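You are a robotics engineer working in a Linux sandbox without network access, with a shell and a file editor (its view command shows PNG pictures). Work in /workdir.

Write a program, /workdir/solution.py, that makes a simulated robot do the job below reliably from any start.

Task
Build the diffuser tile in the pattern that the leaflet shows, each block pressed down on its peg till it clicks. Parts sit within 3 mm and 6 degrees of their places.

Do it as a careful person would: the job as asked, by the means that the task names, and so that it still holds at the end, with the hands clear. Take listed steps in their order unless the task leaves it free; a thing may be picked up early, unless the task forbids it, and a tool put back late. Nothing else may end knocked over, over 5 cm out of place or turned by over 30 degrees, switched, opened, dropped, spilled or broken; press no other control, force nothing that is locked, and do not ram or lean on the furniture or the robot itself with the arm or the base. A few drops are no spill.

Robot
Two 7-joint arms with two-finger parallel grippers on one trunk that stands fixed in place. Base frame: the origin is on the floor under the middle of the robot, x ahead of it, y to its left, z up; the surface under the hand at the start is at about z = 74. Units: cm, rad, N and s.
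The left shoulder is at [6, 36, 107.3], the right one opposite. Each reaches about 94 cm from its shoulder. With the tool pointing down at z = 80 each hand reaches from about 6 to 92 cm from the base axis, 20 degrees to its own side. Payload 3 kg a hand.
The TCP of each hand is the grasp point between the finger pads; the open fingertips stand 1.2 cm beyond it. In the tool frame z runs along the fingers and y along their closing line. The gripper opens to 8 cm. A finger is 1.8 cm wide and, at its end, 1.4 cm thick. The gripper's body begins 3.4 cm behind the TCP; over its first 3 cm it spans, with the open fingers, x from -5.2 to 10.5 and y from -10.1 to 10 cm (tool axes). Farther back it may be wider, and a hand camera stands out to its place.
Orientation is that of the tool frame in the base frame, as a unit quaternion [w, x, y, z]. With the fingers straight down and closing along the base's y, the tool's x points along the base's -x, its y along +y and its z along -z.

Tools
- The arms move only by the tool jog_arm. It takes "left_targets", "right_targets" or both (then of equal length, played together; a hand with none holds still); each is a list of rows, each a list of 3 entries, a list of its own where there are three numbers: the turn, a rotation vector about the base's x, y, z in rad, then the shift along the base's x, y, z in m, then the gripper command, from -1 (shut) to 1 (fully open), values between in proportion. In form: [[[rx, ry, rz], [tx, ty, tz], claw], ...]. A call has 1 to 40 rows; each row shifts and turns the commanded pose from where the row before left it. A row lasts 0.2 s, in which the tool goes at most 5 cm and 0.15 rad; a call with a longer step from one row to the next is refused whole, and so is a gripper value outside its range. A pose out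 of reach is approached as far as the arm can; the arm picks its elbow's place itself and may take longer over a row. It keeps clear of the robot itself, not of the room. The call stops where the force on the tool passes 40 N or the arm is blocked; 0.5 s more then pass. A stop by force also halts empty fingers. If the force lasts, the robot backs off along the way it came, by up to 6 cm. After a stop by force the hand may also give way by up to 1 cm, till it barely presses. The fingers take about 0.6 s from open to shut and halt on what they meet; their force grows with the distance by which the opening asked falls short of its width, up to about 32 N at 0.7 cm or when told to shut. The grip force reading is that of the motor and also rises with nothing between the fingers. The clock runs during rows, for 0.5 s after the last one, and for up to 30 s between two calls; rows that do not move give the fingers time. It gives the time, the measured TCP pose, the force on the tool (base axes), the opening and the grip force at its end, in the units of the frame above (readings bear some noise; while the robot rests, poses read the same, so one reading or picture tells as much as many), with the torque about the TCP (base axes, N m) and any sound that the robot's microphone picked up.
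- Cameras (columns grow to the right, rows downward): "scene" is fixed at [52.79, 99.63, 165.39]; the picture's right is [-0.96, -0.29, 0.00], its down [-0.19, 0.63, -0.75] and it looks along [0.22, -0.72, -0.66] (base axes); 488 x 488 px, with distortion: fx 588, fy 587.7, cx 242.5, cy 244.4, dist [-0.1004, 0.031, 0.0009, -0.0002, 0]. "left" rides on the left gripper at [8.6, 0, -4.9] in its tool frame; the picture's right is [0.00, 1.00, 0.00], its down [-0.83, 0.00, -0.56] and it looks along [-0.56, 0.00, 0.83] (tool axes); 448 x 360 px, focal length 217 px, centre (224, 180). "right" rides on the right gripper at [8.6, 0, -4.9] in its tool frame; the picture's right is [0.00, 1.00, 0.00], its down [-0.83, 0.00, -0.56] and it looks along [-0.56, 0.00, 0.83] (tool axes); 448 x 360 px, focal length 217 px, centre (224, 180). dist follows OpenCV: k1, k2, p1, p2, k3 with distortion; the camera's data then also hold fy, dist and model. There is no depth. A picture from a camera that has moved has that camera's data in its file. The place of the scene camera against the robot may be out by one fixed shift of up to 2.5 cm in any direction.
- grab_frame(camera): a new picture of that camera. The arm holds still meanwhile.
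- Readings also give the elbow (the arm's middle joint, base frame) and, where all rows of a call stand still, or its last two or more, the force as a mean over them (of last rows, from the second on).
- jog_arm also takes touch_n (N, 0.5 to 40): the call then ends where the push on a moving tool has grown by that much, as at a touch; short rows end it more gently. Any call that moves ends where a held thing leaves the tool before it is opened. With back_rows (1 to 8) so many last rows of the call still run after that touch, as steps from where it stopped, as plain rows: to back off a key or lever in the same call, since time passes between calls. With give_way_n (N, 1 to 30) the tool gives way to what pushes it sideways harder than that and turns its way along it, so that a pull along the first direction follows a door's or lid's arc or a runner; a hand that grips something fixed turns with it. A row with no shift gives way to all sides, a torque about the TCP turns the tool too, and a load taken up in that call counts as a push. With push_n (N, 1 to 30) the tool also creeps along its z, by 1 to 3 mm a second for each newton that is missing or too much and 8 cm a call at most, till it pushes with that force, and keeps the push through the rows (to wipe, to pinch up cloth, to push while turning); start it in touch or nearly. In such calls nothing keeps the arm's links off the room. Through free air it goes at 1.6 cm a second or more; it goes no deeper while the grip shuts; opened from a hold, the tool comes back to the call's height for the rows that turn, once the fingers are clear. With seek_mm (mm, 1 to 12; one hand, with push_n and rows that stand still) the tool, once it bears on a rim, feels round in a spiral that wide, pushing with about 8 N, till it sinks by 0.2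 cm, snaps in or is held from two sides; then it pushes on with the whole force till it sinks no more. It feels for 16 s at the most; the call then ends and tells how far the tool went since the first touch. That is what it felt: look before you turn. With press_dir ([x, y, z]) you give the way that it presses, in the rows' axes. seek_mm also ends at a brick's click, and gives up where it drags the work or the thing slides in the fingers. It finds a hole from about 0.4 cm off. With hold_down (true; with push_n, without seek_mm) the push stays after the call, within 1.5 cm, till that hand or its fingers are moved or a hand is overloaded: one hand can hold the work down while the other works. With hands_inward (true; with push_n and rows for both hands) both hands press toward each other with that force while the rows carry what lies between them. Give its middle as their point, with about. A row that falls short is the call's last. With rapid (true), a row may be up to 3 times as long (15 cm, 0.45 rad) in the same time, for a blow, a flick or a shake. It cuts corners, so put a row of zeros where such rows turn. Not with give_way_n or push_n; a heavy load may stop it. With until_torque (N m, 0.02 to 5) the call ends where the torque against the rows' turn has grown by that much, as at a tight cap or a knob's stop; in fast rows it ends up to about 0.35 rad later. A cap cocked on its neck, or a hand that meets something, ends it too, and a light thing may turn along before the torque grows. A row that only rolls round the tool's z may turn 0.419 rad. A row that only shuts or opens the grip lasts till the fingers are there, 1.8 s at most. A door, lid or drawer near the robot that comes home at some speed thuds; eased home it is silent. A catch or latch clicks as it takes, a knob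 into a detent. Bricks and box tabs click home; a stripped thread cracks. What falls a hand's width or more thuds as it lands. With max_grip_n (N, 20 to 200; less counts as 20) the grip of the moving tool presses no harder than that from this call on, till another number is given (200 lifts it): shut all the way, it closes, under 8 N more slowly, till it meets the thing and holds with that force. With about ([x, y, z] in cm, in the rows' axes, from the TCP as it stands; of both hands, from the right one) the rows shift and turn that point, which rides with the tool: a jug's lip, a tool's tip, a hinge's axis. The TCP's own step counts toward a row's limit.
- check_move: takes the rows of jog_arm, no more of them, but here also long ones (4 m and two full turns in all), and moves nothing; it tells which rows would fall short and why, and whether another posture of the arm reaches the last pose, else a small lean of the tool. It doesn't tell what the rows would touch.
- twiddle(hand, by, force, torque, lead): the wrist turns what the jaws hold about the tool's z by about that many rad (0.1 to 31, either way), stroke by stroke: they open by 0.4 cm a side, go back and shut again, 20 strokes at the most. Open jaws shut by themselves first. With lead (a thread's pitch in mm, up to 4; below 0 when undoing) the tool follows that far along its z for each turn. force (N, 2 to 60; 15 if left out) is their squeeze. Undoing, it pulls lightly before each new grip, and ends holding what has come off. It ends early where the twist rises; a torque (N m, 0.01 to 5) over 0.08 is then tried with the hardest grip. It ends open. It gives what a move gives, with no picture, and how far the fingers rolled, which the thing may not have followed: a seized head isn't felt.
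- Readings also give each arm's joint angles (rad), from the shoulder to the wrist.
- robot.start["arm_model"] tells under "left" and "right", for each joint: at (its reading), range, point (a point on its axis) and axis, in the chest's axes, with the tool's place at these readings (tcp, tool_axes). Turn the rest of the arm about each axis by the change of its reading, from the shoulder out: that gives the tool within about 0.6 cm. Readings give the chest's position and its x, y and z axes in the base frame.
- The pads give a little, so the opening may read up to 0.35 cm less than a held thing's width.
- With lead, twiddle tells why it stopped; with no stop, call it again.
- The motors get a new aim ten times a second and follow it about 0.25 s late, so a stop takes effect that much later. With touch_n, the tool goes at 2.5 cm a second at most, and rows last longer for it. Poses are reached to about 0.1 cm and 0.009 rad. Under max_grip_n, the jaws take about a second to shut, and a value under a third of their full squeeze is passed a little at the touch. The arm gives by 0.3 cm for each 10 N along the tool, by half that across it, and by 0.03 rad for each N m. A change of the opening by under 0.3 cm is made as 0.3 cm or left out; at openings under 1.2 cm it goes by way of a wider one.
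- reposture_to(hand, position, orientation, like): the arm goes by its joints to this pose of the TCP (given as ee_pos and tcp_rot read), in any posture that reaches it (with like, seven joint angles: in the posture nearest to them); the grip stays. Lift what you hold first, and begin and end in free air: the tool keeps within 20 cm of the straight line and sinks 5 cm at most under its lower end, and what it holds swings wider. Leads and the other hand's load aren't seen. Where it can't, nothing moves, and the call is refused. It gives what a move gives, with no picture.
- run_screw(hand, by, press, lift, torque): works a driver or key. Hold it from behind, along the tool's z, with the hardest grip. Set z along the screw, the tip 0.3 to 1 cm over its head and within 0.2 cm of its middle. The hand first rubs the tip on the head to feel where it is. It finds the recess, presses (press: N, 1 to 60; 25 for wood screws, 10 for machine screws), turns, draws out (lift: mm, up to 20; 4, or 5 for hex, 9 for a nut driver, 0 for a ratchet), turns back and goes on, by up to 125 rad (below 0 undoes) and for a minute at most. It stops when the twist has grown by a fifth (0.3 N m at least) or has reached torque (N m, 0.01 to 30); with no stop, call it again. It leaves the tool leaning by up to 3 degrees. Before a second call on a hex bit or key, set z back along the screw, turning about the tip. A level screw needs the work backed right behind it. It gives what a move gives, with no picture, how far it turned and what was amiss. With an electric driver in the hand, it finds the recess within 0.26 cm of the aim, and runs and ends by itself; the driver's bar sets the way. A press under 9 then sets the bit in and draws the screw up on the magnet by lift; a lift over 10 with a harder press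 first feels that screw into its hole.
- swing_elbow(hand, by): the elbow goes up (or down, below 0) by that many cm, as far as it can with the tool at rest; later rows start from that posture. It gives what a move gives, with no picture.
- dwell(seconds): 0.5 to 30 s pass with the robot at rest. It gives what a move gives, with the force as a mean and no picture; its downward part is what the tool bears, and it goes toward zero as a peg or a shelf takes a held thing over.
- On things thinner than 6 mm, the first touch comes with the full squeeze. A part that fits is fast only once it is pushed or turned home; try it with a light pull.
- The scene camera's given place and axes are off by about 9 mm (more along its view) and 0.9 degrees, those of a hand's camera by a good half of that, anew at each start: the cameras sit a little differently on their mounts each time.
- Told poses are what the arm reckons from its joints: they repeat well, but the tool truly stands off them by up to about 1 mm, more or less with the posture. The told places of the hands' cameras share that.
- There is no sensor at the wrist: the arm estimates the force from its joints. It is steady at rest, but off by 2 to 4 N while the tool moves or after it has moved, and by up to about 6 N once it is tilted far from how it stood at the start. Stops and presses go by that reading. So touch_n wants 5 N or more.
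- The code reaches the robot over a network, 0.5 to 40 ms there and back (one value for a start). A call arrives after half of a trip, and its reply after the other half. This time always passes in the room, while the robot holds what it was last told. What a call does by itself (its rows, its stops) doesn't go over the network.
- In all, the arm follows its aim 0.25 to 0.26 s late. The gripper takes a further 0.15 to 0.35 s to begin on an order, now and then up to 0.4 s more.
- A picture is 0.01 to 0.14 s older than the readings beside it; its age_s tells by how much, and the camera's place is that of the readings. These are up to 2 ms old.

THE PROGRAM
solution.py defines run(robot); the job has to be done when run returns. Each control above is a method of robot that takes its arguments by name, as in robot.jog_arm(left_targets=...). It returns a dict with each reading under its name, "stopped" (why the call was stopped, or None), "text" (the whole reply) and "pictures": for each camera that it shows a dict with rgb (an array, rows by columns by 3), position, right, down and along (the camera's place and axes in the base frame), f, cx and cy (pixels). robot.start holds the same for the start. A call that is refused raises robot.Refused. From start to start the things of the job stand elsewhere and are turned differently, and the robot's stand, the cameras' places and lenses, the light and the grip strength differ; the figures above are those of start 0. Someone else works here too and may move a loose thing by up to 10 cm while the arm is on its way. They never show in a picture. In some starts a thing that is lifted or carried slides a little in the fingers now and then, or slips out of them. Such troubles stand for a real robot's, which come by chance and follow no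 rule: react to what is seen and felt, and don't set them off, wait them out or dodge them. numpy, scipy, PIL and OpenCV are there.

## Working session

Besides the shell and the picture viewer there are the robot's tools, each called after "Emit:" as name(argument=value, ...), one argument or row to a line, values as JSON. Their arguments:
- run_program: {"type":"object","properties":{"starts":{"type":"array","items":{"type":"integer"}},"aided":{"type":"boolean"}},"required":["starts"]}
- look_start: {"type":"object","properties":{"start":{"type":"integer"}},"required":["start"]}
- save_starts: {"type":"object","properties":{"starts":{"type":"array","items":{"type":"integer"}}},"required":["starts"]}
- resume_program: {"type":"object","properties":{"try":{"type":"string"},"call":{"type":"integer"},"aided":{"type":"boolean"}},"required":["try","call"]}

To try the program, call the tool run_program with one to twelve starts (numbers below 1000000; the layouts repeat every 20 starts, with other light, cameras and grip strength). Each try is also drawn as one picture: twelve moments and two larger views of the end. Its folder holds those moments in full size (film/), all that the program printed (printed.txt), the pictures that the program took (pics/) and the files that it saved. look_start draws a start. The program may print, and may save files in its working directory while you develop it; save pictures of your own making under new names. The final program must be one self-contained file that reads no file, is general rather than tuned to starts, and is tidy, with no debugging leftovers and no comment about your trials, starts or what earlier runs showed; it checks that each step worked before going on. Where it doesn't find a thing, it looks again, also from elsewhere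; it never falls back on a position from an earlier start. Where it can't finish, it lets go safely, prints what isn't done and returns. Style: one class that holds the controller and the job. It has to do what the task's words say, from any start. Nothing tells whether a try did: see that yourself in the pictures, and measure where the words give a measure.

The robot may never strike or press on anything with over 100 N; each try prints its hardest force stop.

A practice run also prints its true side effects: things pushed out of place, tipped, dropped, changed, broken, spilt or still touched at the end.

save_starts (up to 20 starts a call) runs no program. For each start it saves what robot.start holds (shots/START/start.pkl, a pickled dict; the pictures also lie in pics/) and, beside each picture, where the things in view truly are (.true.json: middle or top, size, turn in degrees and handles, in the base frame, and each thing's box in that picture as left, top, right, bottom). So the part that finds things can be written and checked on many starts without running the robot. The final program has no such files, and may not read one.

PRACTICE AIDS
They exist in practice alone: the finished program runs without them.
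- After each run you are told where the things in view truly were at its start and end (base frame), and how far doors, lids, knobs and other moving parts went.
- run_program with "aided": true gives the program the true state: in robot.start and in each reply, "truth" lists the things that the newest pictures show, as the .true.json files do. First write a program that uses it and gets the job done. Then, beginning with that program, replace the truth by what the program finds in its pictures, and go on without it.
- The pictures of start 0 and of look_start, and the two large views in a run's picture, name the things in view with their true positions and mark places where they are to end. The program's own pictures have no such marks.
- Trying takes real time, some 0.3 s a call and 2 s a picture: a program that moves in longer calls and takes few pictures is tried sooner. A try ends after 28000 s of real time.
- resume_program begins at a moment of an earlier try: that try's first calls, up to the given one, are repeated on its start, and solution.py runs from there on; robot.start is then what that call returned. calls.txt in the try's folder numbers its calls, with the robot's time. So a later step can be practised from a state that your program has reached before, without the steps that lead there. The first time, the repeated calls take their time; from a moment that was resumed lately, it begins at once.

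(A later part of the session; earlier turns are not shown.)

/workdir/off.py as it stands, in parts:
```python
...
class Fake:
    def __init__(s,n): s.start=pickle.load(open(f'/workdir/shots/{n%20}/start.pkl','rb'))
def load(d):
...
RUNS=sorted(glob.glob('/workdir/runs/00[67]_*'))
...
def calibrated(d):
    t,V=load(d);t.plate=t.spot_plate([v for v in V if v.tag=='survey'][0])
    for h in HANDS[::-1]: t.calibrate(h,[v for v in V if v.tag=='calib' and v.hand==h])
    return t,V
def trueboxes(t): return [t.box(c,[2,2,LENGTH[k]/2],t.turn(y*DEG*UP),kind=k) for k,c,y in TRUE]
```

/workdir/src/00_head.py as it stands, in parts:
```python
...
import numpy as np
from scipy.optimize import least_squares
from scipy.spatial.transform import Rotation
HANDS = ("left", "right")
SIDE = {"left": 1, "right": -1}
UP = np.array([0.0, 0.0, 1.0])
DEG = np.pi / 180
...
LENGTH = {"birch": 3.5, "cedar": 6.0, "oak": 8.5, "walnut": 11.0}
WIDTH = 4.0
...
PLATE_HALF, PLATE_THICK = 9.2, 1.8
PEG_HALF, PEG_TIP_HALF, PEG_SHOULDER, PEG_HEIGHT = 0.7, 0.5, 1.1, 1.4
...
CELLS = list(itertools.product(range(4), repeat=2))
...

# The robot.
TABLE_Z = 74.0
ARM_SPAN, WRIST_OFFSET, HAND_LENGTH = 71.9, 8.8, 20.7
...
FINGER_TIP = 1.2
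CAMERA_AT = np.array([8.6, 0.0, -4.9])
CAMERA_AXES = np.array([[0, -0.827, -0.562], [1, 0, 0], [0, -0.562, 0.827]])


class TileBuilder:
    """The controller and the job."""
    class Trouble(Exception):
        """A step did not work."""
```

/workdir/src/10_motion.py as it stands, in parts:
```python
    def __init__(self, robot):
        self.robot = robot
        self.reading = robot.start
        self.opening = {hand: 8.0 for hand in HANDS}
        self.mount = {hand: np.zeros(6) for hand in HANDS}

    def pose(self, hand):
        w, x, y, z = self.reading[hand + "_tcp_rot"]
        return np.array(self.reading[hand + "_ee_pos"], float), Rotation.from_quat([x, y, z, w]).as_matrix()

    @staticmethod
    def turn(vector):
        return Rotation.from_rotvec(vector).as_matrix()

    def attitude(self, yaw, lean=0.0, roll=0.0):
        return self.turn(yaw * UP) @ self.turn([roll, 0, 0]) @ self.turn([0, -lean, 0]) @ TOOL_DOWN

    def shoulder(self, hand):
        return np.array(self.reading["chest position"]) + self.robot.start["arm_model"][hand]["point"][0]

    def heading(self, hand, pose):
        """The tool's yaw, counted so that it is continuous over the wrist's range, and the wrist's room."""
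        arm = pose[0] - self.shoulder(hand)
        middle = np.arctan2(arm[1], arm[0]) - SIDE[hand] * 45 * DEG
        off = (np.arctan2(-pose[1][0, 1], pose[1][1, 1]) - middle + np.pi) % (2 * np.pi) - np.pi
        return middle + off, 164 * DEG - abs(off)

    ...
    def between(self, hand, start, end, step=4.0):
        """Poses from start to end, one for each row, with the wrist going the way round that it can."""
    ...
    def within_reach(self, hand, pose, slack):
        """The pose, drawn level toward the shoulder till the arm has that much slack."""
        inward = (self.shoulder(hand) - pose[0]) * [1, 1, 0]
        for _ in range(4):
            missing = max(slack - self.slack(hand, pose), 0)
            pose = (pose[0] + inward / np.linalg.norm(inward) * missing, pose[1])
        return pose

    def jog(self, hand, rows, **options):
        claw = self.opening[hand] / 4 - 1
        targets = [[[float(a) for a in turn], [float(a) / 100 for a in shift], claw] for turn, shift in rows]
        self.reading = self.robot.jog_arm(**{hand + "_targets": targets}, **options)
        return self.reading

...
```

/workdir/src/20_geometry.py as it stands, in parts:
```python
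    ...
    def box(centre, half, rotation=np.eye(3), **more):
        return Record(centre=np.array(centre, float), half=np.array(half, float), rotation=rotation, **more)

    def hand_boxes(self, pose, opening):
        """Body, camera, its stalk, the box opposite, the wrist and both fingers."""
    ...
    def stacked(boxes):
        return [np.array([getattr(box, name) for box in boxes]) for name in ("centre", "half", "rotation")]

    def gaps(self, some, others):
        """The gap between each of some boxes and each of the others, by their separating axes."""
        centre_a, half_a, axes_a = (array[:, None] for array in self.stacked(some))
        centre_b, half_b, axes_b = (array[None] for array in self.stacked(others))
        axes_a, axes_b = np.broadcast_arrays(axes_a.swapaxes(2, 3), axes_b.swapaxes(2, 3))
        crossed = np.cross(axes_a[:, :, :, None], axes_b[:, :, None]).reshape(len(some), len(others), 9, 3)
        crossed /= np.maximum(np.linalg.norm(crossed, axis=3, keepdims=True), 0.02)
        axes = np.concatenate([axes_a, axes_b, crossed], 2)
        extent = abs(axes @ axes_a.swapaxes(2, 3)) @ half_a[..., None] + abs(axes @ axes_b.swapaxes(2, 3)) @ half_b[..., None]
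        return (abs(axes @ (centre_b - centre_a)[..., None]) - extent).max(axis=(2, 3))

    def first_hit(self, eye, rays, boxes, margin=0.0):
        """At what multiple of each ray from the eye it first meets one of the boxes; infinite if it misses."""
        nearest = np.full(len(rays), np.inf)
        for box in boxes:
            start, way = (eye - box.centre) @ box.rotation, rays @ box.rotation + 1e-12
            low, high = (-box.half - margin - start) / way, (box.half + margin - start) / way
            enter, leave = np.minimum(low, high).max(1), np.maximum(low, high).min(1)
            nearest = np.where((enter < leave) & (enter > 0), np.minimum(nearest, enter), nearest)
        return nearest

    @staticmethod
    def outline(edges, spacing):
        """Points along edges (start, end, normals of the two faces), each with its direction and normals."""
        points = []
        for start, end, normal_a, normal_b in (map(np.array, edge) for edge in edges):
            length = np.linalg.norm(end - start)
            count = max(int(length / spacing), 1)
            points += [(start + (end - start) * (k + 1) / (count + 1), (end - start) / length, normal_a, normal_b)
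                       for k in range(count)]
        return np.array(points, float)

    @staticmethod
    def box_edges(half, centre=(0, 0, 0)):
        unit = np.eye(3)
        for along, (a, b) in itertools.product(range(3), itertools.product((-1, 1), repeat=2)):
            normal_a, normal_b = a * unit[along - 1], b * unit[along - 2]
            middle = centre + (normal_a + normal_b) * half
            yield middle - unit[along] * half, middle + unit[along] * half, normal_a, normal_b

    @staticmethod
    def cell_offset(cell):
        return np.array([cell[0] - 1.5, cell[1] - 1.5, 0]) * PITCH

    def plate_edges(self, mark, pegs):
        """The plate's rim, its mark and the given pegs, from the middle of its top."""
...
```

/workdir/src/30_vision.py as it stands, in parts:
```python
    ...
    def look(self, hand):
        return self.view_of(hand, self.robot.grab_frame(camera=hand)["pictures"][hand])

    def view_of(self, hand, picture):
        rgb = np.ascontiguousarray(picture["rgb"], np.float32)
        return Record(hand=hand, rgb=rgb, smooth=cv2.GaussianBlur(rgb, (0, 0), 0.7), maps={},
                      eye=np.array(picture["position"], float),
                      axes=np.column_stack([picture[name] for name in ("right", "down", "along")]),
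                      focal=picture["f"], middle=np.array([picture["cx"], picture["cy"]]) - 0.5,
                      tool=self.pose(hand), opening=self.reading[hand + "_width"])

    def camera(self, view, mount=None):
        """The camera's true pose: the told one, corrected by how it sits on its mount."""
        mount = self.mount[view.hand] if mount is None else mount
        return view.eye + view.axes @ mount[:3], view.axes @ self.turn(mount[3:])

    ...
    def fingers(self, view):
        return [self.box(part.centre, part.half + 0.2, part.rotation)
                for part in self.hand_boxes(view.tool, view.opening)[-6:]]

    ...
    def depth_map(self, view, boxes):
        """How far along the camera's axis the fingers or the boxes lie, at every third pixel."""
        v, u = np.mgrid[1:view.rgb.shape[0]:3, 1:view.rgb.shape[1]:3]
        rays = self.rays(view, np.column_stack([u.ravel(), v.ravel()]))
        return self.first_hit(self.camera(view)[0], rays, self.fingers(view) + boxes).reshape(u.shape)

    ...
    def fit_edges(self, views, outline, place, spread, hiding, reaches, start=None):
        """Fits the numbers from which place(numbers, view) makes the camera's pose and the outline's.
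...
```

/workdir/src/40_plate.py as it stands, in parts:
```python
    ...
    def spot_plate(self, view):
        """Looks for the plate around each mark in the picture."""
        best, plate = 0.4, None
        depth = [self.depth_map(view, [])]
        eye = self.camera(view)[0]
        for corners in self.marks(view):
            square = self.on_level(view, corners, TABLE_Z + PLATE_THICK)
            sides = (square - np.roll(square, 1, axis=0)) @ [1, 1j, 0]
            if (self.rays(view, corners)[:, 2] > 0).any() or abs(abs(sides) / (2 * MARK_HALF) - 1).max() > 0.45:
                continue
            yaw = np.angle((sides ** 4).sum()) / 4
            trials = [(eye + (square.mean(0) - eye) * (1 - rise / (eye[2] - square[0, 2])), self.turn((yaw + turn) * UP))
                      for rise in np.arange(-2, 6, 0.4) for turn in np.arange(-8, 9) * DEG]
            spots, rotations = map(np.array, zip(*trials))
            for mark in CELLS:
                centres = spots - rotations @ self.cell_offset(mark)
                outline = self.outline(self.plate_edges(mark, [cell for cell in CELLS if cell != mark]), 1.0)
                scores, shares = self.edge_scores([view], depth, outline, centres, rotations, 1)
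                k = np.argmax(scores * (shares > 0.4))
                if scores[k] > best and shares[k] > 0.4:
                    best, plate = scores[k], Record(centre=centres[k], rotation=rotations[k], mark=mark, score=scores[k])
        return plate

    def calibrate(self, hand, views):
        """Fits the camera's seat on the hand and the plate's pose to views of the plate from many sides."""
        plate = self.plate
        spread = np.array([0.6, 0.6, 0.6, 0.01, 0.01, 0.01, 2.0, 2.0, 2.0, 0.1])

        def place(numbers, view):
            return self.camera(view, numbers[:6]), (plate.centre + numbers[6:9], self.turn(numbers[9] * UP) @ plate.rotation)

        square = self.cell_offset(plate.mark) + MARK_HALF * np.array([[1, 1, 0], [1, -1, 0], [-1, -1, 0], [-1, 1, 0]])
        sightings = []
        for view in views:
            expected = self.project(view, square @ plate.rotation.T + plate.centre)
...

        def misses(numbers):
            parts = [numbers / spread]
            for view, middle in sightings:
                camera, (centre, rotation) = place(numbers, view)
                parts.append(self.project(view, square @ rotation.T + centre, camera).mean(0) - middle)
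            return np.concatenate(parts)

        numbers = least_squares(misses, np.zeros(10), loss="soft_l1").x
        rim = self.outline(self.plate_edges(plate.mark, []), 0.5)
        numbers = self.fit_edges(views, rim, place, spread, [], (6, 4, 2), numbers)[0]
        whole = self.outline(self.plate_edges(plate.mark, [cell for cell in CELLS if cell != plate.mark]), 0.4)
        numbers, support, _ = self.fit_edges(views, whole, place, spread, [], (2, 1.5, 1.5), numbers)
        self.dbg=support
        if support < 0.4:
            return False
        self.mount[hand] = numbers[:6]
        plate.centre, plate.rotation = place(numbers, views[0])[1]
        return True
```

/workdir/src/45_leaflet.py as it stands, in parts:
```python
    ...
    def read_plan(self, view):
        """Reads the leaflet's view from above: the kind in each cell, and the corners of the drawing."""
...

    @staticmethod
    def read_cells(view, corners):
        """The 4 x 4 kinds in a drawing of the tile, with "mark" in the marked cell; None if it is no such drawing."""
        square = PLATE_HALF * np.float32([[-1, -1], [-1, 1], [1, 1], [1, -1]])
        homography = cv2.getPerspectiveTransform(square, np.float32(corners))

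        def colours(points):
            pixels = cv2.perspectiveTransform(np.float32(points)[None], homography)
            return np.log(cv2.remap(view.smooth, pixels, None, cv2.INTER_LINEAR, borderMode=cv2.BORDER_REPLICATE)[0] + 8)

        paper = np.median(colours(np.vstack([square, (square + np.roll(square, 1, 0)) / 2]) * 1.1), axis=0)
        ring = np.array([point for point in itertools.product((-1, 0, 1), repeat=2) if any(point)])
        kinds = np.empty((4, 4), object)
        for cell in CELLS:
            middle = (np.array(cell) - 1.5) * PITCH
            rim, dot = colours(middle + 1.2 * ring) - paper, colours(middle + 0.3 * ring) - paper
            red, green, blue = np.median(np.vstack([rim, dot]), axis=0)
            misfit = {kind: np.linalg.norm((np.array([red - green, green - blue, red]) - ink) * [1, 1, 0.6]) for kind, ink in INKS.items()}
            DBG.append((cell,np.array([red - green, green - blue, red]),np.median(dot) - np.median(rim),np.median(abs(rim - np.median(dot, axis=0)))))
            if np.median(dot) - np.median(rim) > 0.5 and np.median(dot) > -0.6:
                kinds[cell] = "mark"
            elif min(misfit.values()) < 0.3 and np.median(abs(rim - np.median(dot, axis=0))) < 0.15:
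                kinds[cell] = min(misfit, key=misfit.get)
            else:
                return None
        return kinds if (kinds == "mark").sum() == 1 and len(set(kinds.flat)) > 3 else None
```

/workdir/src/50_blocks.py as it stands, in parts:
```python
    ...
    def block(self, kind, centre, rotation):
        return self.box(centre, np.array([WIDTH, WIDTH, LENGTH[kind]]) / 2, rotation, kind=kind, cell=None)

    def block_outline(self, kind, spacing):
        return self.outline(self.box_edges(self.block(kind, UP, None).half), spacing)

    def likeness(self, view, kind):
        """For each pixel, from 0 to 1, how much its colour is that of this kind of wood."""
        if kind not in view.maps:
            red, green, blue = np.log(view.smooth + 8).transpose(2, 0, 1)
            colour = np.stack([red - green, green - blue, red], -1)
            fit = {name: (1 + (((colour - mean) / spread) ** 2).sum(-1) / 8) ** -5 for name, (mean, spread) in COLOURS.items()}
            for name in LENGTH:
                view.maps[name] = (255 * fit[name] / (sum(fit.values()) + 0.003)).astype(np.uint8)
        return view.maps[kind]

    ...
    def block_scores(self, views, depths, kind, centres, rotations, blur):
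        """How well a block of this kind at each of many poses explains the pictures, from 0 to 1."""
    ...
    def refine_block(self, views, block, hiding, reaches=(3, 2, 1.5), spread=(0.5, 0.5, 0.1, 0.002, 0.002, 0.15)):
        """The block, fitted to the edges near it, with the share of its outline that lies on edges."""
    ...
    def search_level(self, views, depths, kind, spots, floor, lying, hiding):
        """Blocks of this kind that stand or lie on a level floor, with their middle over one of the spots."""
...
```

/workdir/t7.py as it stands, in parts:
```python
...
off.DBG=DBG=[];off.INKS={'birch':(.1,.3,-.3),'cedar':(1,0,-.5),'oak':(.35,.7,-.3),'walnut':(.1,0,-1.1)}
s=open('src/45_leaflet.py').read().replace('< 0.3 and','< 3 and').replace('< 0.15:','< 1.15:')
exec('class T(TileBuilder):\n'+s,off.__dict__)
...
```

```bash
cd /workdir; python3 - <<'E'
s=open('src/00_head.py').read()
s=s.replace('''
# The robot.''','''# The leaflet's inks in the same terms, against its paper.
INKS = {"birch": (0.15, 0.27, -0.29), "cedar": (0.89, 0.08, -0.61), "oak": (0.37, 0.78, -0.39), "walnut": (0.3, -0.06, -1.35)}

# The robot.''')
s=s.replace('''CAMERA_AT = np.array([8.6, 0.0, -4.9])
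CAMERA_AXES = np.array([[0, -0.827, -0.562], [1, 0, 0], [0, -0.562, 0.827]])
''','''OPEN, PICKING, RELEASING, SHUT = 8.0, 5.6, 4.9, 0.0
LEAST_GAP, LEAST_SLACK = 0.25, 0.9
''')
open('src/00_head.py','w').write(s)

s=open('src/45_leaflet.py').read()
s=s.replace('''            DBG.append((cell,np.array([red - green, green - blue, red]),np.median(dot) - np.median(rim),np.median(abs(rim - np.median(dot, axis=0)))))
''','')
s+='''    def read_leaflet(self, hand):
        """Looks round from above the plate till two pictures show the same plan."""
        plans = []
        for yaw in (0, -35, 35, -70, 70):
            for ahead, aside in ((4, 0), (4, 9), (4, -9), (-3, 18), (-3, -18)):
                place = self.plate.centre + self.turn(yaw * DEG * UP) @ [ahead, aside, 25]
                view = self.look_from(hand, (place, self.attitude((yaw - aside / 2) * DEG, 27 * DEG)))
                plan = view and self.read_plan(view)
                if plan and self.align_plan(plan):
                    for other in plans:
                        if (other.kinds == plan.kinds).all():
                            self.pattern = {cell: plan.kinds[cell] for cell in CELLS if cell != self.plate.mark}
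                            self.fixtures.append(self.leaflet_box([plan, other]))
                            return
                    plans.append(plan)
        raise self.Trouble("the leaflet could not be read")

    def align_plan(self, plan):
        """Turns the plan till its mark lies as the plate's does."""
        for _ in range(4):
            if plan.kinds[self.plate.mark] == "mark":
                return True
            plan.kinds, plan.corners = np.rot90(plan.kinds), np.roll(plan.corners, -1, axis=0)
        return False

    def leaflet_box(self, plans):
        """The room that the leaflet takes up, from where its drawing is seen; that is in its lower right corner."""
        corners = []
        for k in range(4):
            rays = [self.rays(plan.view, plan.corners[k:k + 1])[0] for plan in plans]
            across = [np.eye(3) - np.outer(ray, ray) / (ray @ ray) for ray in rays]
            corners.append(np.linalg.solve(sum(across), sum(a @ self.camera(plan.view)[0] for a, plan in zip(across, plans))))
        normal = np.cross(corners[3] - corners[1], corners[2] - corners[0])
        size = np.sqrt(np.linalg.norm(normal) / 2)
        normal /= np.linalg.norm(normal)
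        right = np.cross(UP, normal) / np.linalg.norm(np.cross(UP, normal))
        axes = np.column_stack([right, np.cross(normal, right), normal])
        return self.box(np.mean(corners, axis=0) + axes @ [-1.5 * size, 0.8 * size, 0], [2.4 * size, 1.7 * size, 1.0], axes)

'''
open('src/45_leaflet.py','w').write(s)

s=open('src/20_geometry.py').read()
a=s.index("    def gaps");b=s.index("    def first_hit")
s=s[:a]+'''    def gaps(self, some, others):
        """The gap between each of some boxes and each of the others, by their separating axes."""
        (centre_a, half_a, axes_a), (centre_b, half_b, axes_b) = self.stacked(some), self.stacked(others)
        local = np.einsum("abi,bij->abj", centre_a[:, None] - centre_b, axes_b)
        gaps = np.linalg.norm(np.maximum(abs(local) - half_b, 0), axis=2) - np.linalg.norm(half_a, axis=1)[:, None]
        a, b = np.nonzero(gaps < 3)
        rows_a, rows_b = axes_a[a].swapaxes(1, 2), axes_b[b].swapaxes(1, 2)
        crossed = np.cross(rows_a[:, :, None], rows_b[:, None]).reshape(-1, 9, 3)
        axes = np.concatenate([rows_a, rows_b, crossed / np.maximum(np.linalg.norm(crossed, axis=2, keepdims=True), 0.02)], 1)
        extent = abs(axes @ axes_a[a]) @ half_a[a, :, None] + abs(axes @ axes_b[b]) @ half_b[b, :, None]
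        gaps[a, b] = (abs(axes @ (centre_b[b] - centre_a[a])[..., None]) - extent).max(axis=(1, 2))
        return gaps

    def carried(self, held, pose):
        """A block whose pose is given in the tool's frame, in the base frame."""
        return self.block(held.kind, pose[0] + pose[1] @ held.centre, pose[1] @ held.rotation)

    def clearances(self, poses, opening, obstacles, held=None):
        """For each pose, the least gap between the obstacles and the hand with what it holds."""
        if not poses:
            return np.zeros(0)
        parts = [part for pose in poses for part in self.hand_boxes(pose, opening) + ([self.carried(held, pose)] if held else [])]
        return self.gaps(parts, obstacles).reshape(len(poses), -1).min(1)

    @staticmethod
    def top(box):
        return box.centre[2] + abs(box.rotation[2]) @ box.half

    @property
    def floor(self):
        """The height of the board on which the plate and the blocks lie."""
        return self.plate.centre[2] - PLATE_THICK

    def plate_box(self, rise):
        return self.box(self.plate.centre + UP * (rise - PLATE_THICK) / 2, [PLATE_HALF, PLATE_HALF, (rise + PLATE_THICK) / 2],
                        self.plate.rotation)

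    def seat(self, cell):
        """The block that belongs in the cell, as it will sit there."""
        kind = self.pattern[cell]
        return self.block(kind, self.plate.centre + self.plate.rotation @ self.cell_offset(cell) + UP * LENGTH[kind] / 2,
                          self.plate.rotation)

    def solids(self, *but):
        """The blocks that are known, loose or seated, and the plate."""
        blocks = [block for block in self.loose if not any(block is other for other in but)]
        return blocks + [self.seat(cell) for cell in self.seated] + [self.plate_box(0)]

    def obstacles(self, *but):
        """What a hand must keep clear of.  While the blocks' places are in doubt, that is a layer as tall as they are."""
        if self.plate is None:
            return [self.box([70, 0, TABLE_Z], [100, 100, 18])]
        ground = self.box(self.plate.centre - UP * PLATE_THICK, [100, 100, 0 if self.surveyed else max(LENGTH.values()) + 2])
        return self.solids(*but) + self.fixtures + [self.plate_box(PEG_HEIGHT), ground]

'''+s[b:]
open('src/20_geometry.py','w').write(s)

s=open('src/40_plate.py').read()
s=s.replace('''def calibrate(self, hand, views):
        """Fits the camera's seat on the hand and the plate's pose to views of the plate from many sides."""
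        plate = self.plate
        spread = np.array([0.6, 0.6, 0.6, 0.01, 0.01, 0.01, 2.0, 2.0, 2.0, 0.1])''','''def calibrate(self, hand, views, height_known=False):
        """Fits the camera's seat on the hand and the plate's pose to views of the plate from many sides."""
        plate = self.plate
        spread = np.array([0.6, 0.6, 0.6, 0.01, 0.01, 0.01, 2.0, 2.0, 1e-4 if height_known else 2.0, 0.1])''')
s=s.replace('''            return self.camera(view, numbers[:6]), (plate''','''            return self.camera(view, numbers[:6]), (plate''')
s=s.replace("numbers = least_squares(misses, np.zeros(10), loss=\"soft_l1\").x","numbers = least_squares(misses, np.zeros(10), x_scale=spread, loss=\"soft_l1\").x")
s=s.replace("        self.dbg=support\n","")
s=s.replace("        best, plate = 0.4, None","        best, plate = 0.42, None").replace(", score=scores[k])",")")
s+='''    def find_plate(self):
        """Looks for the plate from where the hands are, then from further places over the table."""
        views = [self.view_of(hand, self.robot.start["pictures"][hand]) for hand in HANDS]
        self.plate = self.spot_plate(views[0]) or self.spot_plate(views[1])
        for hand in HANDS:
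            self.park(hand)
        for ahead, aside, hand in itertools.product((64, 48, 74), (8, 26, 44), HANDS):
            if self.plate is None:
                view = self.look_from(hand, (np.array([ahead, SIDE[hand] * aside, 104.0]), self.attitude(0)))
                self.plate = view and self.spot_plate(view)
        if self.plate is None:
            raise self.Trouble("the plate was not found")

    def circle_plate(self, hand):
        """Pictures of the plate with the hand turned and tilted every way."""
        side, views = SIDE[hand], []
        arm = self.plate.centre - self.shoulder(hand)
        for yaw, lean, roll in ((0, 20, 0), (0, -10, 0), (65, 0, -20), (-65, 0, 25), (-120, -10, 20), (-170, -25, 0)):
            rotation = self.attitude(np.arctan2(arm[1], arm[0]) + side * yaw * DEG, lean * DEG, side * roll * DEG)
            view = self.look_from(hand, self.viewpoint(hand, self.plate.centre, rotation, 18))
            views += [view] if view else []
        return views

    def refine_plate(self, view, held=None):
        """Fits the plate, with the blocks on it, to this picture; tells how much of its outline lies on edges."""
        plate = self.plate
        edges = list(self.plate_edges(plate.mark, [cell for cell in self.pattern if cell not in self.seated]))
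        for cell in self.seated:
            half = self.seat(cell).half
            edges += self.box_edges(half, self.cell_offset(cell) + UP * half[2])

        def place(numbers, _):
            return self.camera(view), (plate.centre + numbers[:3], self.turn(numbers[3] * UP) @ plate.rotation)

        hiding = self.solids()[:-1] + ([self.carried(held, view.tool)] if held else [])
        numbers, support, count = self.fit_edges([view], self.outline(edges, 0.3), place, np.array([0.1, 0.1, 0.003, 0.005]),
                                                 hiding, (5, 3, 2, 1.5))
        if support > 0.4 and count > 60:
            plate.centre, plate.rotation = place(numbers, view)[1]
        return support

'''
open('src/40_plate.py','w').write(s)

s=open('src/10_motion.py').read()
a=s.index("    def __init__");b=s.index("    def pose(")
s='''    def __init__(self, robot):
        self.robot = robot
        self.reading = robot.start
        self.opening = {hand: OPEN for hand in HANDS}
        self.held = {hand: None for hand in HANDS}  # in the tool's frame
        self.mount = {hand: np.zeros(6) for hand in HANDS}  # shift and turn of the camera from its told pose
        self.lens = {hand: self.lens_in_tool(hand) for hand in HANDS}
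        self.hands = []  # those whose cameras are calibrated
        self.sounds = []
        self.plate = None
        self.pattern = {}
        self.fixtures = []
        self.loose = []
        self.seated = set()
        self.surveyed = False
        self.free_spots = []

    # ------------------------------------------------------------------ the arms

'''+s[b:]
a=s.index("    def jog(")
s=s[:a]+'''    @staticmethod
    def raised(pose, rise):
        return pose[0] + rise * UP, pose[1]

    def jog(self, hand, rows, **options):
        """Runs rows of (turn, shift); tells whether they ran to their end."""
        claw = self.opening[hand] / 4 - 1
        targets = [[[float(a) for a in turn], [float(a) / 100 for a in shift], claw] for turn, shift in rows]
        self.reading = self.robot.jog_arm(**{hand + "_targets": targets}, **options)
        self.sounds += [line for line in self.reading["text"].splitlines() if line.startswith("heard")]
        if self.held[hand] and self.reading[hand + "_width"] < WIDTH - 1:
            raise self.Trouble(f"a {self.held[hand].kind} block slipped out of the fingers")
        return not self.reading["stopped"]

    def rest(self, hand, rows=1, **options):
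        return self.jog(hand, [(np.zeros(3), np.zeros(3))] * rows, **options)

    def set_fingers(self, hand, opening):
        if opening != self.opening[hand]:
            self.opening[hand] = opening
            self.rest(hand)

    def follow(self, hand, waypoints, step=4.0, **options):
        """Goes by straight lines through the waypoints; tells whether the tool got to the last."""
        poses = [self.pose(hand)]
        for waypoint in waypoints:
            poses += self.between(hand, poses[-1], waypoint, step) + [waypoint]
        rows = [(Rotation.from_matrix(b[1] @ a[1].T).as_rotvec(), b[0] - a[0]) for a, b in zip(poses, poses[1:])]
        if not all(self.jog(hand, rows[first:first + 40], **options) for first in range(0, len(rows), 40)):
            return False
        position, rotation = self.pose(hand)
        return np.linalg.norm(position - poses[-1][0]) < 0.6 and Rotation.from_matrix(rotation @ poses[-1][1].T).magnitude() < 0.04

    def slide(self, hand, shift, step=2.0, **options):
        """A straight move without any turn."""
        count = int(np.linalg.norm(shift) / step) + 1
        return self.jog(hand, [(np.zeros(3), shift / count)] * count, **options)

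    def lower(self, hand, position):
        """Comes down to the position, but no further than to a touch."""
        return self.slide(hand, position - self.pose(hand)[0], 0.5, touch_n=8)

    def travel(self, hand, goal):
        """Goes to a pose in free air: up as far as needed, across and down."""
        if any(other != hand and self.pose(other)[0] @ [1, -SIDE[other], 0] > self.parking(other)[0] @ [1, -SIDE[other], 0] + 3
               and not self.parking_now for other in HANDS):
            self.park(next(other for other in HANDS if other != hand))
        start, obstacles = self.pose(hand), self.obstacles()
        opening, held = self.reading[hand + "_width"], self.held[hand]
        needed = min(1.2, *(self.clearances([start, goal], opening, obstacles, held) - 0.1))
        for height in np.arange(min(start[0][2], goal[0][2]), 116, 1.5):
            up, over = (self.within_reach(hand, self.raised(end, max(height - end[0][2], 0)), min(self.slack(hand, end), LEAST_SLACK))
                        for end in (start, goal))
            if self.clearances([up] + self.between(hand, up, over, 1.5), opening, obstacles, held).min() >= max(needed, 0.5):
                waypoints = [pose for pose, end in ((up, start), (over, goal)) if pose[0][2] > end[0][2]] + [goal]
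                if not self.follow(hand, waypoints, 3.0 if held else 4.0):
                    raise self.Trouble(f"the {hand} arm did not get where it was sent")
                return
        raise self.Trouble(f"there is no clear way for the {hand} arm")

    def parking(self, hand):
        return self.shoulder(hand) + [41, SIDE[hand] * 3, -3], self.attitude(0)

    def park(self, hand):
        if np.linalg.norm(self.pose(hand)[0] - self.parking(hand)[0]) > 2:
            self.travel(hand, self.parking(hand))

    def go(self, hand, goal):
        """Travels to the goal with the other hand out of the way."""
        self.park(HANDS[hand == HANDS[0]])
        self.travel(hand, goal)

    def above(self, hand, pose, least, gap=1.3):
        """The lowest pose, at least that much above the given one, at which the hand and its load are well clear."""
        poses = [self.raised(pose, rise) for rise in np.arange(least, 30, 0.5)]
        clear = self.clearances(poses, self.reading[hand + "_width"], self.obstacles(), self.held[hand]) >= gap
        return poses[np.argmax(clear) if clear.any() else 0]

    def settle(self, hand, goal, point):
        """Corrects the tool's pose till it is level with the goal and the point (tool frame) is where it should be."""
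        for _ in range(4):
            position, rotation = self.pose(hand)
            if Rotation.from_matrix(goal[1] @ rotation.T).magnitude() < 0.008:
                break
            self.follow(hand, [goal], 2.0)
        for _ in range(3):
            position, rotation = self.pose(hand)
            miss = goal[0] + goal[1] @ point - position - rotation @ point
            if np.linalg.norm(miss[:2]) < 0.06:
                break
            self.slide(hand, miss)
        return np.linalg.norm(miss) < 0.3

'''
a=s.index("        if any(other != hand and");b=s.index("        start, obstacles = self.pose")
s=s[:a]+s[b:]
open('src/10_motion.py','w').write(s)

s=open('src/30_vision.py').read()
s=s.replace('''    def view_of(''','''    def lens_in_tool(self, hand):
        """The told place of the hand's camera and the way that it looks, in the tool's frame."""
        picture, (position, rotation) = self.robot.start["pictures"][hand], self.pose(hand)
        return (picture["position"] - position) @ rotation, picture["along"] @ rotation

    def viewpoint(self, hand, target, rotation, least):
        """The nearest pose in free air, at least that far off, from which the camera looks at the target."""
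        place, along = self.lens[hand]
        poses = [self.within_reach(hand, (target - rotation @ (place + distance * along), rotation), 1.5)
                 for distance in np.arange(least, 60)]
        return poses[np.argmax(self.clearances(poses, OPEN, self.obstacles()) > 2)]

    def look_from(self, hand, pose):
        """A picture from the pose, or from as near to it as the arm reaches; None if that is not in free air."""
        pose = self.within_reach(hand, pose, 1.5)
        if self.clearances([pose], OPEN, self.obstacles())[0] < 1.5 or self.heading(hand, pose)[1] < 0.05:
            return None
        self.go(hand, pose)
        self.set_fingers(hand, OPEN)
        return self.look(hand)

    def view_of(''')
open('src/30_vision.py','w').write(s)

s=open('src/50_blocks.py').read()
s=s.replace(", kind=kind, cell=None)",", kind=kind)")
s=s.replace("            for name in LENGTH:\n                view.maps[name]","            for name in fit:\n                view.maps[name]")
s+='''    def survey_views(self, hand):
        """Pictures of the board on this hand's side of the plate."""
        views = []
        for ahead, aside, lean in ((-7, 14, -10), (-9, 28, -10), (3, 28, 0), (1, 16, 0)):
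            view = self.look_from(hand, (self.plate.centre + [ahead, SIDE[hand] * aside, 24], self.attitude(0, lean * DEG)))
            views += [view] if view else []
        return views

    def missing(self):
        """The kinds of which fewer blocks are known than the tile still takes."""
        wanted = [kind for cell, kind in self.pattern.items() if cell not in self.seated]
        return [kind for kind in LENGTH if wanted.count(kind) > sum(block.kind == kind for block in self.loose)]

    def find_blocks(self, views):
        """Adds the standing blocks that the pictures show to those that are known."""
        spots = self.plate.centre[:2] + np.mgrid[-28:22:0.5, -46:46:0.5].reshape(2, -1).T
        for _ in range(2):
            solids = self.solids()
            depths = [self.depth_map(view, solids) for view in views]
            found = [block for kind in self.missing() for block in self.search_level(views, depths, kind, spots, self.floor, False, solids)]
            for block in sorted(found, key=lambda block: -block.score):
                if block.score > 0.3 and block.kind in self.missing() and self.gaps([block], self.solids()).min() > -0.4:
                    self.loose.append(block)
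            if not self.missing():
                break

    def check_block(self, view, block):
        """The block as this picture shows it, if it is still about where it was."""
        hiding = self.solids(block)
        depth = [self.depth_map(view, hiding)]
        trials = [(block.centre + [dx, dy, 0], self.turn(yaw * DEG * UP) @ block.rotation)
                  for dx, dy in itertools.product(np.arange(-0.8, 0.9, 0.2), repeat=2) for yaw in range(-8, 9, 4)]
        centres, rotations = map(np.array, zip(*trials))
        best = self.block_scores([view], depth, block.kind, centres, rotations, 2).argmax()
        fitted = self.refine_block([view], self.block(block.kind, centres[best], rotations[best]), hiding, (4, 3, 2, 1.5),
                                   (0.3, 0.3, 0.01, 0.002, 0.002, 0.1))
        fitted.score = self.block_scores([view], depth, block.kind, fitted.centre[None], fitted.rotation[None], 1)[0]
        return fitted if fitted.support > 0.45 else None

    def check_held(self, view, held):
        """The held block's pose in the tool's frame, as this picture shows it."""
        position, rotation = view.tool
        trials = [(self.turn([0, pitch * DEG, 0]), np.array([dx, 0, dz]))
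                  for pitch in range(-30, 31, 2) for dx in np.arange(-1.2, 1.3, 0.2) for dz in np.arange(-1.0, 1.9, 0.2)]
        turns, shifts = map(np.array, zip(*trials))
        centres, rotations = turns @ held.centre + shifts, turns @ held.rotation
        scores = self.block_scores([view], [self.depth_map(view, [])], held.kind, position + centres @ rotation.T, rotation @ rotations, 2)
        results = []
        for centre, turned in ((held.centre, held.rotation), (centres[scores.argmax()], rotations[scores.argmax()])):
            def place(numbers, _, centre=centre, turned=turned):
                return self.camera(view), (position + rotation @ (centre + numbers[:3]), rotation @ self.turn(numbers[3:]) @ turned)

            numbers, support, _ = self.fit_edges([view], self.block_outline(held.kind, 0.2), place,
                                                 np.array([0.3, 0.05, 0.3, 0.003, 0.1, 0.003]), [], (6, 4, 2.5, 2))
            results.append(self.block(held.kind, centre + numbers[:3], self.turn(numbers[3:]) @ turned))
            results[-1].support = support
        return max(results, key=lambda block: block.support)

'''
open('src/50_blocks.py','w').write(s)
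E
cat > src/60_plan.py <<'E'
    # ------------------------------------------------------------------ planning

    def grip_pose(self, block, quarter, lean, depth):
        """The tool's pose on a standing block: on one of its four sides, leaning, the TCP that deep under its top."""
        yaw = np.arctan2(block.rotation[1, 0], block.rotation[0, 0]) + quarter * np.pi / 2
        return block.centre + UP * (block.half[2] - depth), self.attitude(yaw, lean * DEG)

    def pose_costs(self, hand, poses, opening, obstacles, rise):
        """How awkward each pose is, with the way that far up from it; infinite if it is out of reach or not clear."""
        slack = np.array([min(self.slack(hand, pose), self.slack(hand, self.raised(pose, rise))) for pose in poses])
        room = np.array([self.heading(hand, pose)[1] for pose in poses])
        gap = np.zeros(len(poses))
        within = np.flatnonzero((slack > LEAST_SLACK) & (room > 5 * DEG))
        gap[within] = self.clearances([poses[k] for k in within], opening, obstacles)
        cost = 0.5 / np.clip(gap, 0.1, 1.5) + 1.5 / np.clip(slack, 0.1, 4) + 0.2 / np.clip(room, 0.05, 1.5)
        return np.where(gap > LEAST_GAP, cost, np.inf)

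    def grips(self, block, opening, obstacles):
        """For each way of holding a standing block (hand, lean, depth): the cost and number of its best side."""
        ways = list(itertools.product(range(-25, 26, 5), (0.8, 0.55, 0.3)))
        poses = [self.grip_pose(block, quarter, *way) for way in ways for quarter in range(4)]
        table = {}
        for hand in self.hands:
            costs = self.pose_costs(hand, poses, opening, obstacles, max(block.half[2] * 2, 5)).reshape(-1, 4)
            table.update({(hand, *way): (row.min(), row.argmin()) for way, row in zip(ways, costs) if row.min() < np.inf})
        return table

    @staticmethod
    def best_move(taking, leaving):
        """The cheapest way of holding that suits both ends of a move, or None."""
        moves = [Record(cost=taking[way][0] + leaving[way][0] + (way[1] / 20) ** 2 + 0.8 - way[2], hand=way[0], lean=way[1],
                        depth=way[2], take=taking[way][1], leave=leaving[way][1]) for way in taking if way in leaving]
        return min(moves, key=lambda move: move.cost, default=None)

    def plan_direct(self, blocks, cells, *gone):
        """Shares the cells out among the blocks; gives the easiest block, cell and move of those that can be made now."""
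        taking = [self.grips(block, PICKING, self.obstacles(block, *gone)) for block in blocks]
        leaving = [self.grips(self.seat(cell), RELEASING, self.obstacles(*gone)) for cell in cells]
        moves = [[self.best_move(take, leave) for leave in leaving] for take in taking]
        costs = np.array([[move.cost if move else 100 for move in row] for row in moves])
        row, column = min(zip(*linear_sum_assignment(costs)), key=lambda pair: costs[pair])
        return (blocks[row], cells[column], moves[row][column]) if moves[row][column] else None

E
cat > src/70_job.py <<'E'
    # ------------------------------------------------------------------ handling

    def forget(self, block):
        self.loose = [other for other in self.loose if other is not block]

    def feel_height(self, hand):
        """Sets the plate's height by touching the top of a standing block with shut fingers."""
        choices = [(block, (block.centre + UP * (block.half[2] + FINGER_TIP), self.grip_pose(block, quarter, 0, 0)[1]))
                   for block in self.loose for quarter in range(4)]
        costs = [self.pose_costs(hand, [self.raised(pose, -0.8)], SHUT, self.obstacles(block), 5)[0]
                 + np.linalg.norm(block.centre - self.plate.centre) / 50 for block, pose in choices]
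        for k in np.argsort(costs)[:3]:
            block, pose = choices[k]
            if costs[k] == np.inf:
                break
            self.go(hand, self.above(hand, pose, 3))
            seen = self.check_block(self.look(hand), block)
            if seen is None:
                continue
            self.set_fingers(hand, SHUT)
            self.follow(hand, [self.raised(pose, 1.2)], 2.0, touch_n=8)
            touched = not self.slide(hand, -2 * UP, 0.15, touch_n=6)
            if touched:
                self.rest(hand, 4, push_n=6)
            rise = self.pose(hand)[0][2] - pose[0][2]
            self.slide(hand, 4 * UP)
            self.set_fingers(hand, OPEN)
            if touched:
                return block.centre[2] - block.half[2] + rise + PLATE_THICK
        return None

    def take(self, block, move):
        """Looks at the block from close by, grips it and lifts it."""
        hand = move.hand
        self.go(hand, self.above(hand, self.grip_pose(block, move.take, move.lean, move.depth), 4.5))
        self.set_fingers(hand, PICKING)
        seen = self.check_block(self.look(hand), block)
        if seen is None:
            raise self.Trouble(f"a {block.kind} block is no longer where it was")
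        block.centre, block.rotation = np.append(seen.centre[:2], block.centre[2]), seen.rotation
        pose = self.grip_pose(block, move.take, move.lean, move.depth)
        if not self.settle(hand, self.raised(pose, self.pose(hand)[0][2] - pose[0][2]), np.zeros(3)):
            raise self.Trouble("the hand could not be lined up with a block")
        if not self.lower(hand, pose[0]):
            raise self.Trouble("the hand met something on its way down to a block")
        self.set_fingers(hand, SHUT)
        if abs(self.reading[hand + "_width"] - WIDTH + 0.1) > 0.35:
            raise self.Trouble(f"the fingers did not close squarely on a {block.kind} block")
        position, rotation = self.pose(hand)
        self.forget(block)
        self.held[hand] = self.block(block.kind, (block.centre - position) @ rotation * [1, 0, 1],
                                     self.attitude(0, move.lean * DEG).T)
        self.slide(hand, self.above(hand, (position, rotation), 1.5)[0] - position)

    def pose_for(self, hand, target, quarter):
        """The tool's pose at which the block that it holds stands as the target does."""
        held = self.held[hand]
        rotation = self.turn(quarter * np.pi / 2 * UP) @ target.rotation @ held.rotation.T
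        return target.centre - rotation @ held.centre, rotation

    def let_go(self, hand):
        self.held[hand] = None
        self.set_fingers(hand, RELEASING)
        self.slide(hand, 3 * UP)

    def mount_block(self, hand, cell, quarter):
        """Carries the held block to its cell, lowers it on the peg and presses it home."""
        for _ in range(4):
            self.go(hand, self.above(hand, self.pose_for(hand, self.seat(cell), quarter), 2))
            view = self.look(hand)
            self.held[hand] = held = self.check_held(view, self.held[hand])
            self.refine_plate(view, held)
            goal = self.pose_for(hand, self.seat(cell), quarter)
            foot = held.centre - held.rotation[:, 2] * held.half[2]
            if not self.settle(hand, self.above(hand, goal, 2, 0.8), foot):
                continue
            self.sounds = []
            self.lower(hand, np.append(self.pose(hand)[0][:2], goal[0][2] + 0.3))
            if self.pose(hand)[0][2] - goal[0][2] < PEG_HEIGHT and self.press(hand):
                self.seated.add(cell)
                self.let_go(hand)
                return
            self.slide(hand, (self.above(hand, goal, 2)[0][2] - self.pose(hand)[0][2]) * UP)
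        raise self.Trouble(f"a {self.pattern[cell]} block would not go on its peg")

    def press(self, hand):
        """Pushes straight down, harder and harder, till the block clicks."""
        for force in (10, 20, 30):
            self.rest(hand, 5, push_n=force, press_dir=[0, 0, -1])
            if any("snap" in sound or "click" in sound for sound in self.sounds):
                return True
        return False

    # ------------------------------------------------------------------ the job

    def prepare(self):
        """Finds the plate, calibrates the cameras on it, reads the leaflet and finds the blocks."""
        self.find_plate()
        circles, views = {}, []
        for hand in sorted(HANDS, key=lambda hand: np.linalg.norm(self.plate.centre - self.shoulder(hand))):
            circles[hand] = self.circle_plate(hand)
            if self.calibrate(hand, circles[hand]):
                self.hands.append(hand)
                if not self.pattern:
                    self.read_leaflet(hand)
                views += self.survey_views(hand)
        if not self.hands:
            raise self.Trouble("the plate could not be measured")
        self.find_blocks(views)
        self.surveyed = True
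        heights = {hand: self.feel_height(hand) for hand in self.hands[::-1]}
        for hand, height in heights.items():
            if height is not None:
                self.plate.centre[2] = height
                self.calibrate(hand, circles[hand], height_known=True)
        self.loose = []
        self.find_blocks(views)

    def build(self):
        for kind in LENGTH:
            while cells := [cell for cell in self.pattern if self.pattern[cell] == kind and cell not in self.seated]:
                plan = self.plan_direct([block for block in self.loose if block.kind == kind], cells)
                if plan is None:
                    raise self.Trouble("no plan")
                block, cell, move = plan
                self.take(block, move)
                self.mount_block(move.hand, cell, move.leave)

    def run(self):
        try:
            self.prepare()
            self.build()
        except self.Trouble as trouble:
            print("Not done:", trouble)
            return
        for hand in HANDS:
            self.park(hand)


def run(robot):
    TileBuilder(robot).run()
E
sed -i 's/from scipy.optimize import least_squares/from scipy.optimize import least_squares, linear_sum_assignment/' src/00_head.py
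cat > t8.py <<'E'
from off import *
t,V=calibrated(RUNS[0]);t.hands=list(HANDS)
for d in RUNS:
    t,V=calibrated(d);t.hands=list(HANDS)
    P=[p for p in (t.read_plan(v) for v in V if v.tag=='leaf') if p and t.align_plan(p)]
    if len(P)>1:
        b=t.leaflet_box(P[-2:]);print(b.centre,b.half,b.rotation[:,2])
t.pattern={c:P[0].kinds[c] for c in CELLS if c!=t.plate.mark};t.plate.centre[:]=[75,11,77.4];t.fixtures=[b]
t.loose=trueboxes(t);t.surveyed=True
for kind in LENGTH:
    while cells := [c for c in t.pattern if t.pattern[c] == kind and c not in t.seated]:
        t0=time.time();plan=t.plan_direct([b for b in t.loose if b.kind == kind], cells)
        if not plan: print('no plan',cells);t.seated|=set(cells);t.loose=[b for b in t.loose if b.kind!=kind];break
        b,c,m=plan;p1=t.grip_pose(b,m.take,m.lean,m.depth);p2=t.grip_pose(t.seat(c),m.leave,m.lean,m.depth)
        print(kind,b.centre[:2],c,m.hand,m.lean,m.depth,'cost %.1f'%m.cost,'yaw %.0f %.0f'%(t.heading(m.hand,p1)[0]/DEG,t.heading(m.hand,p2)[0]/DEG),'gap %.2f %.2f'%(t.clearances([p1],PICKING,t.obstacles(b))[0],t.clearances([p2],RELEASING,t.obstacles(b))[0]),'slack %.1f %.1f'%(t.slack(m.hand,p1),t.slack(m.hand,p2)),round(time.time()-t0,1))
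        t.forget(b);t.seated.add(c)
E
python3 t8.py
```

```text
[107.34  18.37  86.8 ] [24.08 17.06  1.  ] [-0.87  0.12  0.47]
[108.14  13.31  86.46] [23.88 16.91  1.  ] [-0.8   0.31  0.51]
[104.54   5.73  86.75] [23.49 16.64  1.  ] [-0.87 -0.12  0.49]
[105.48  10.7   87.04] [24.26 17.19  1.  ] [-0.86 -0.19  0.47]
[103.81  10.32  86.85] [23.44 16.6   1.  ] [-0.86 -0.12  0.49]
[105.45   2.6   86.89] [23.84 16.89  1.  ] [-0.87  0.01  0.49]
birch [64.5 -4.5] (0, 1) left 0 0.3 cost 3.1 yaw -8 -0 gap 0.70 0.60 slack 9.0 12.2 0.2
birch [ 64.5 -11.8] (1, 3) left 0 0.3 cost 2.7 yaw -4 -90 gap 1.75 0.60 slack 4.7 11.0 0.1
birch [64.5 41. ] (1, 0) left 0 0.3 cost 3.1 yaw -1 -90 gap 0.70 0.60 slack 21.4 6.6 0.1
no plan [(3, 2)]
cedar [64.5 26.5] (2, 3) left 5 0.8 cost 1.8 yaw -3 -0 gap 2.03 1.26 slack 22.7 8.7 0.2
cedar [ 73.5 -19. ] (0, 2) right 10 0.8 cost 2.1 yaw 91 90 gap 3.42 1.21 slack 11.5 3.0 0.1
cedar [ 73.5 -11.8] (1, 1) right -5 0.3 cost 3.8 yaw 93 180 gap 0.50 0.93 slack 8.2 1.5 0.1
cedar [73.5 41. ] (3, 0) left 20 0.8 cost 3.9 yaw -97 -90 gap 3.19 1.00 slack 10.9 1.1 0.0
oak [73.5 -4.5] (2, 2) left 5 0.8 cost 1.9 yaw 1 -90 gap 2.19 1.30 slack 3.3 6.4 0.2
oak [73.5 33.8] (0, 3) left -5 0.8 cost 2.5 yaw 5 -90 gap 0.46 1.50 slack 11.3 14.9 0.1
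oak [ 82.5 -11.8] (0, 0) right 10 0.8 cost 2.6 yaw 85 90 gap 2.20 1.21 slack 1.6 8.0 0.1
oak [73.5 26.5] (3, 1) left 5 0.55 cost 3.0 yaw 4 -0 gap 1.07 0.68 slack 14.1 2.1 0.0
walnut [82.5 33.8] (1, 2) left 0 0.8 cost 1.8 yaw -92 -0 gap 3.03 1.40 slack 4.1 10.0 0.1
walnut [82.5 26.5] (3, 3) left 5 0.8 cost 1.8 yaw -7 -0 gap 3.16 1.54 slack 5.3 4.7 0.1
walnut [82.5 -4.5] (2, 0) right 20 0.8 cost 2.8 yaw 0 -0 gap 2.38 1.18 slack 3.8 4.4 0.0
```

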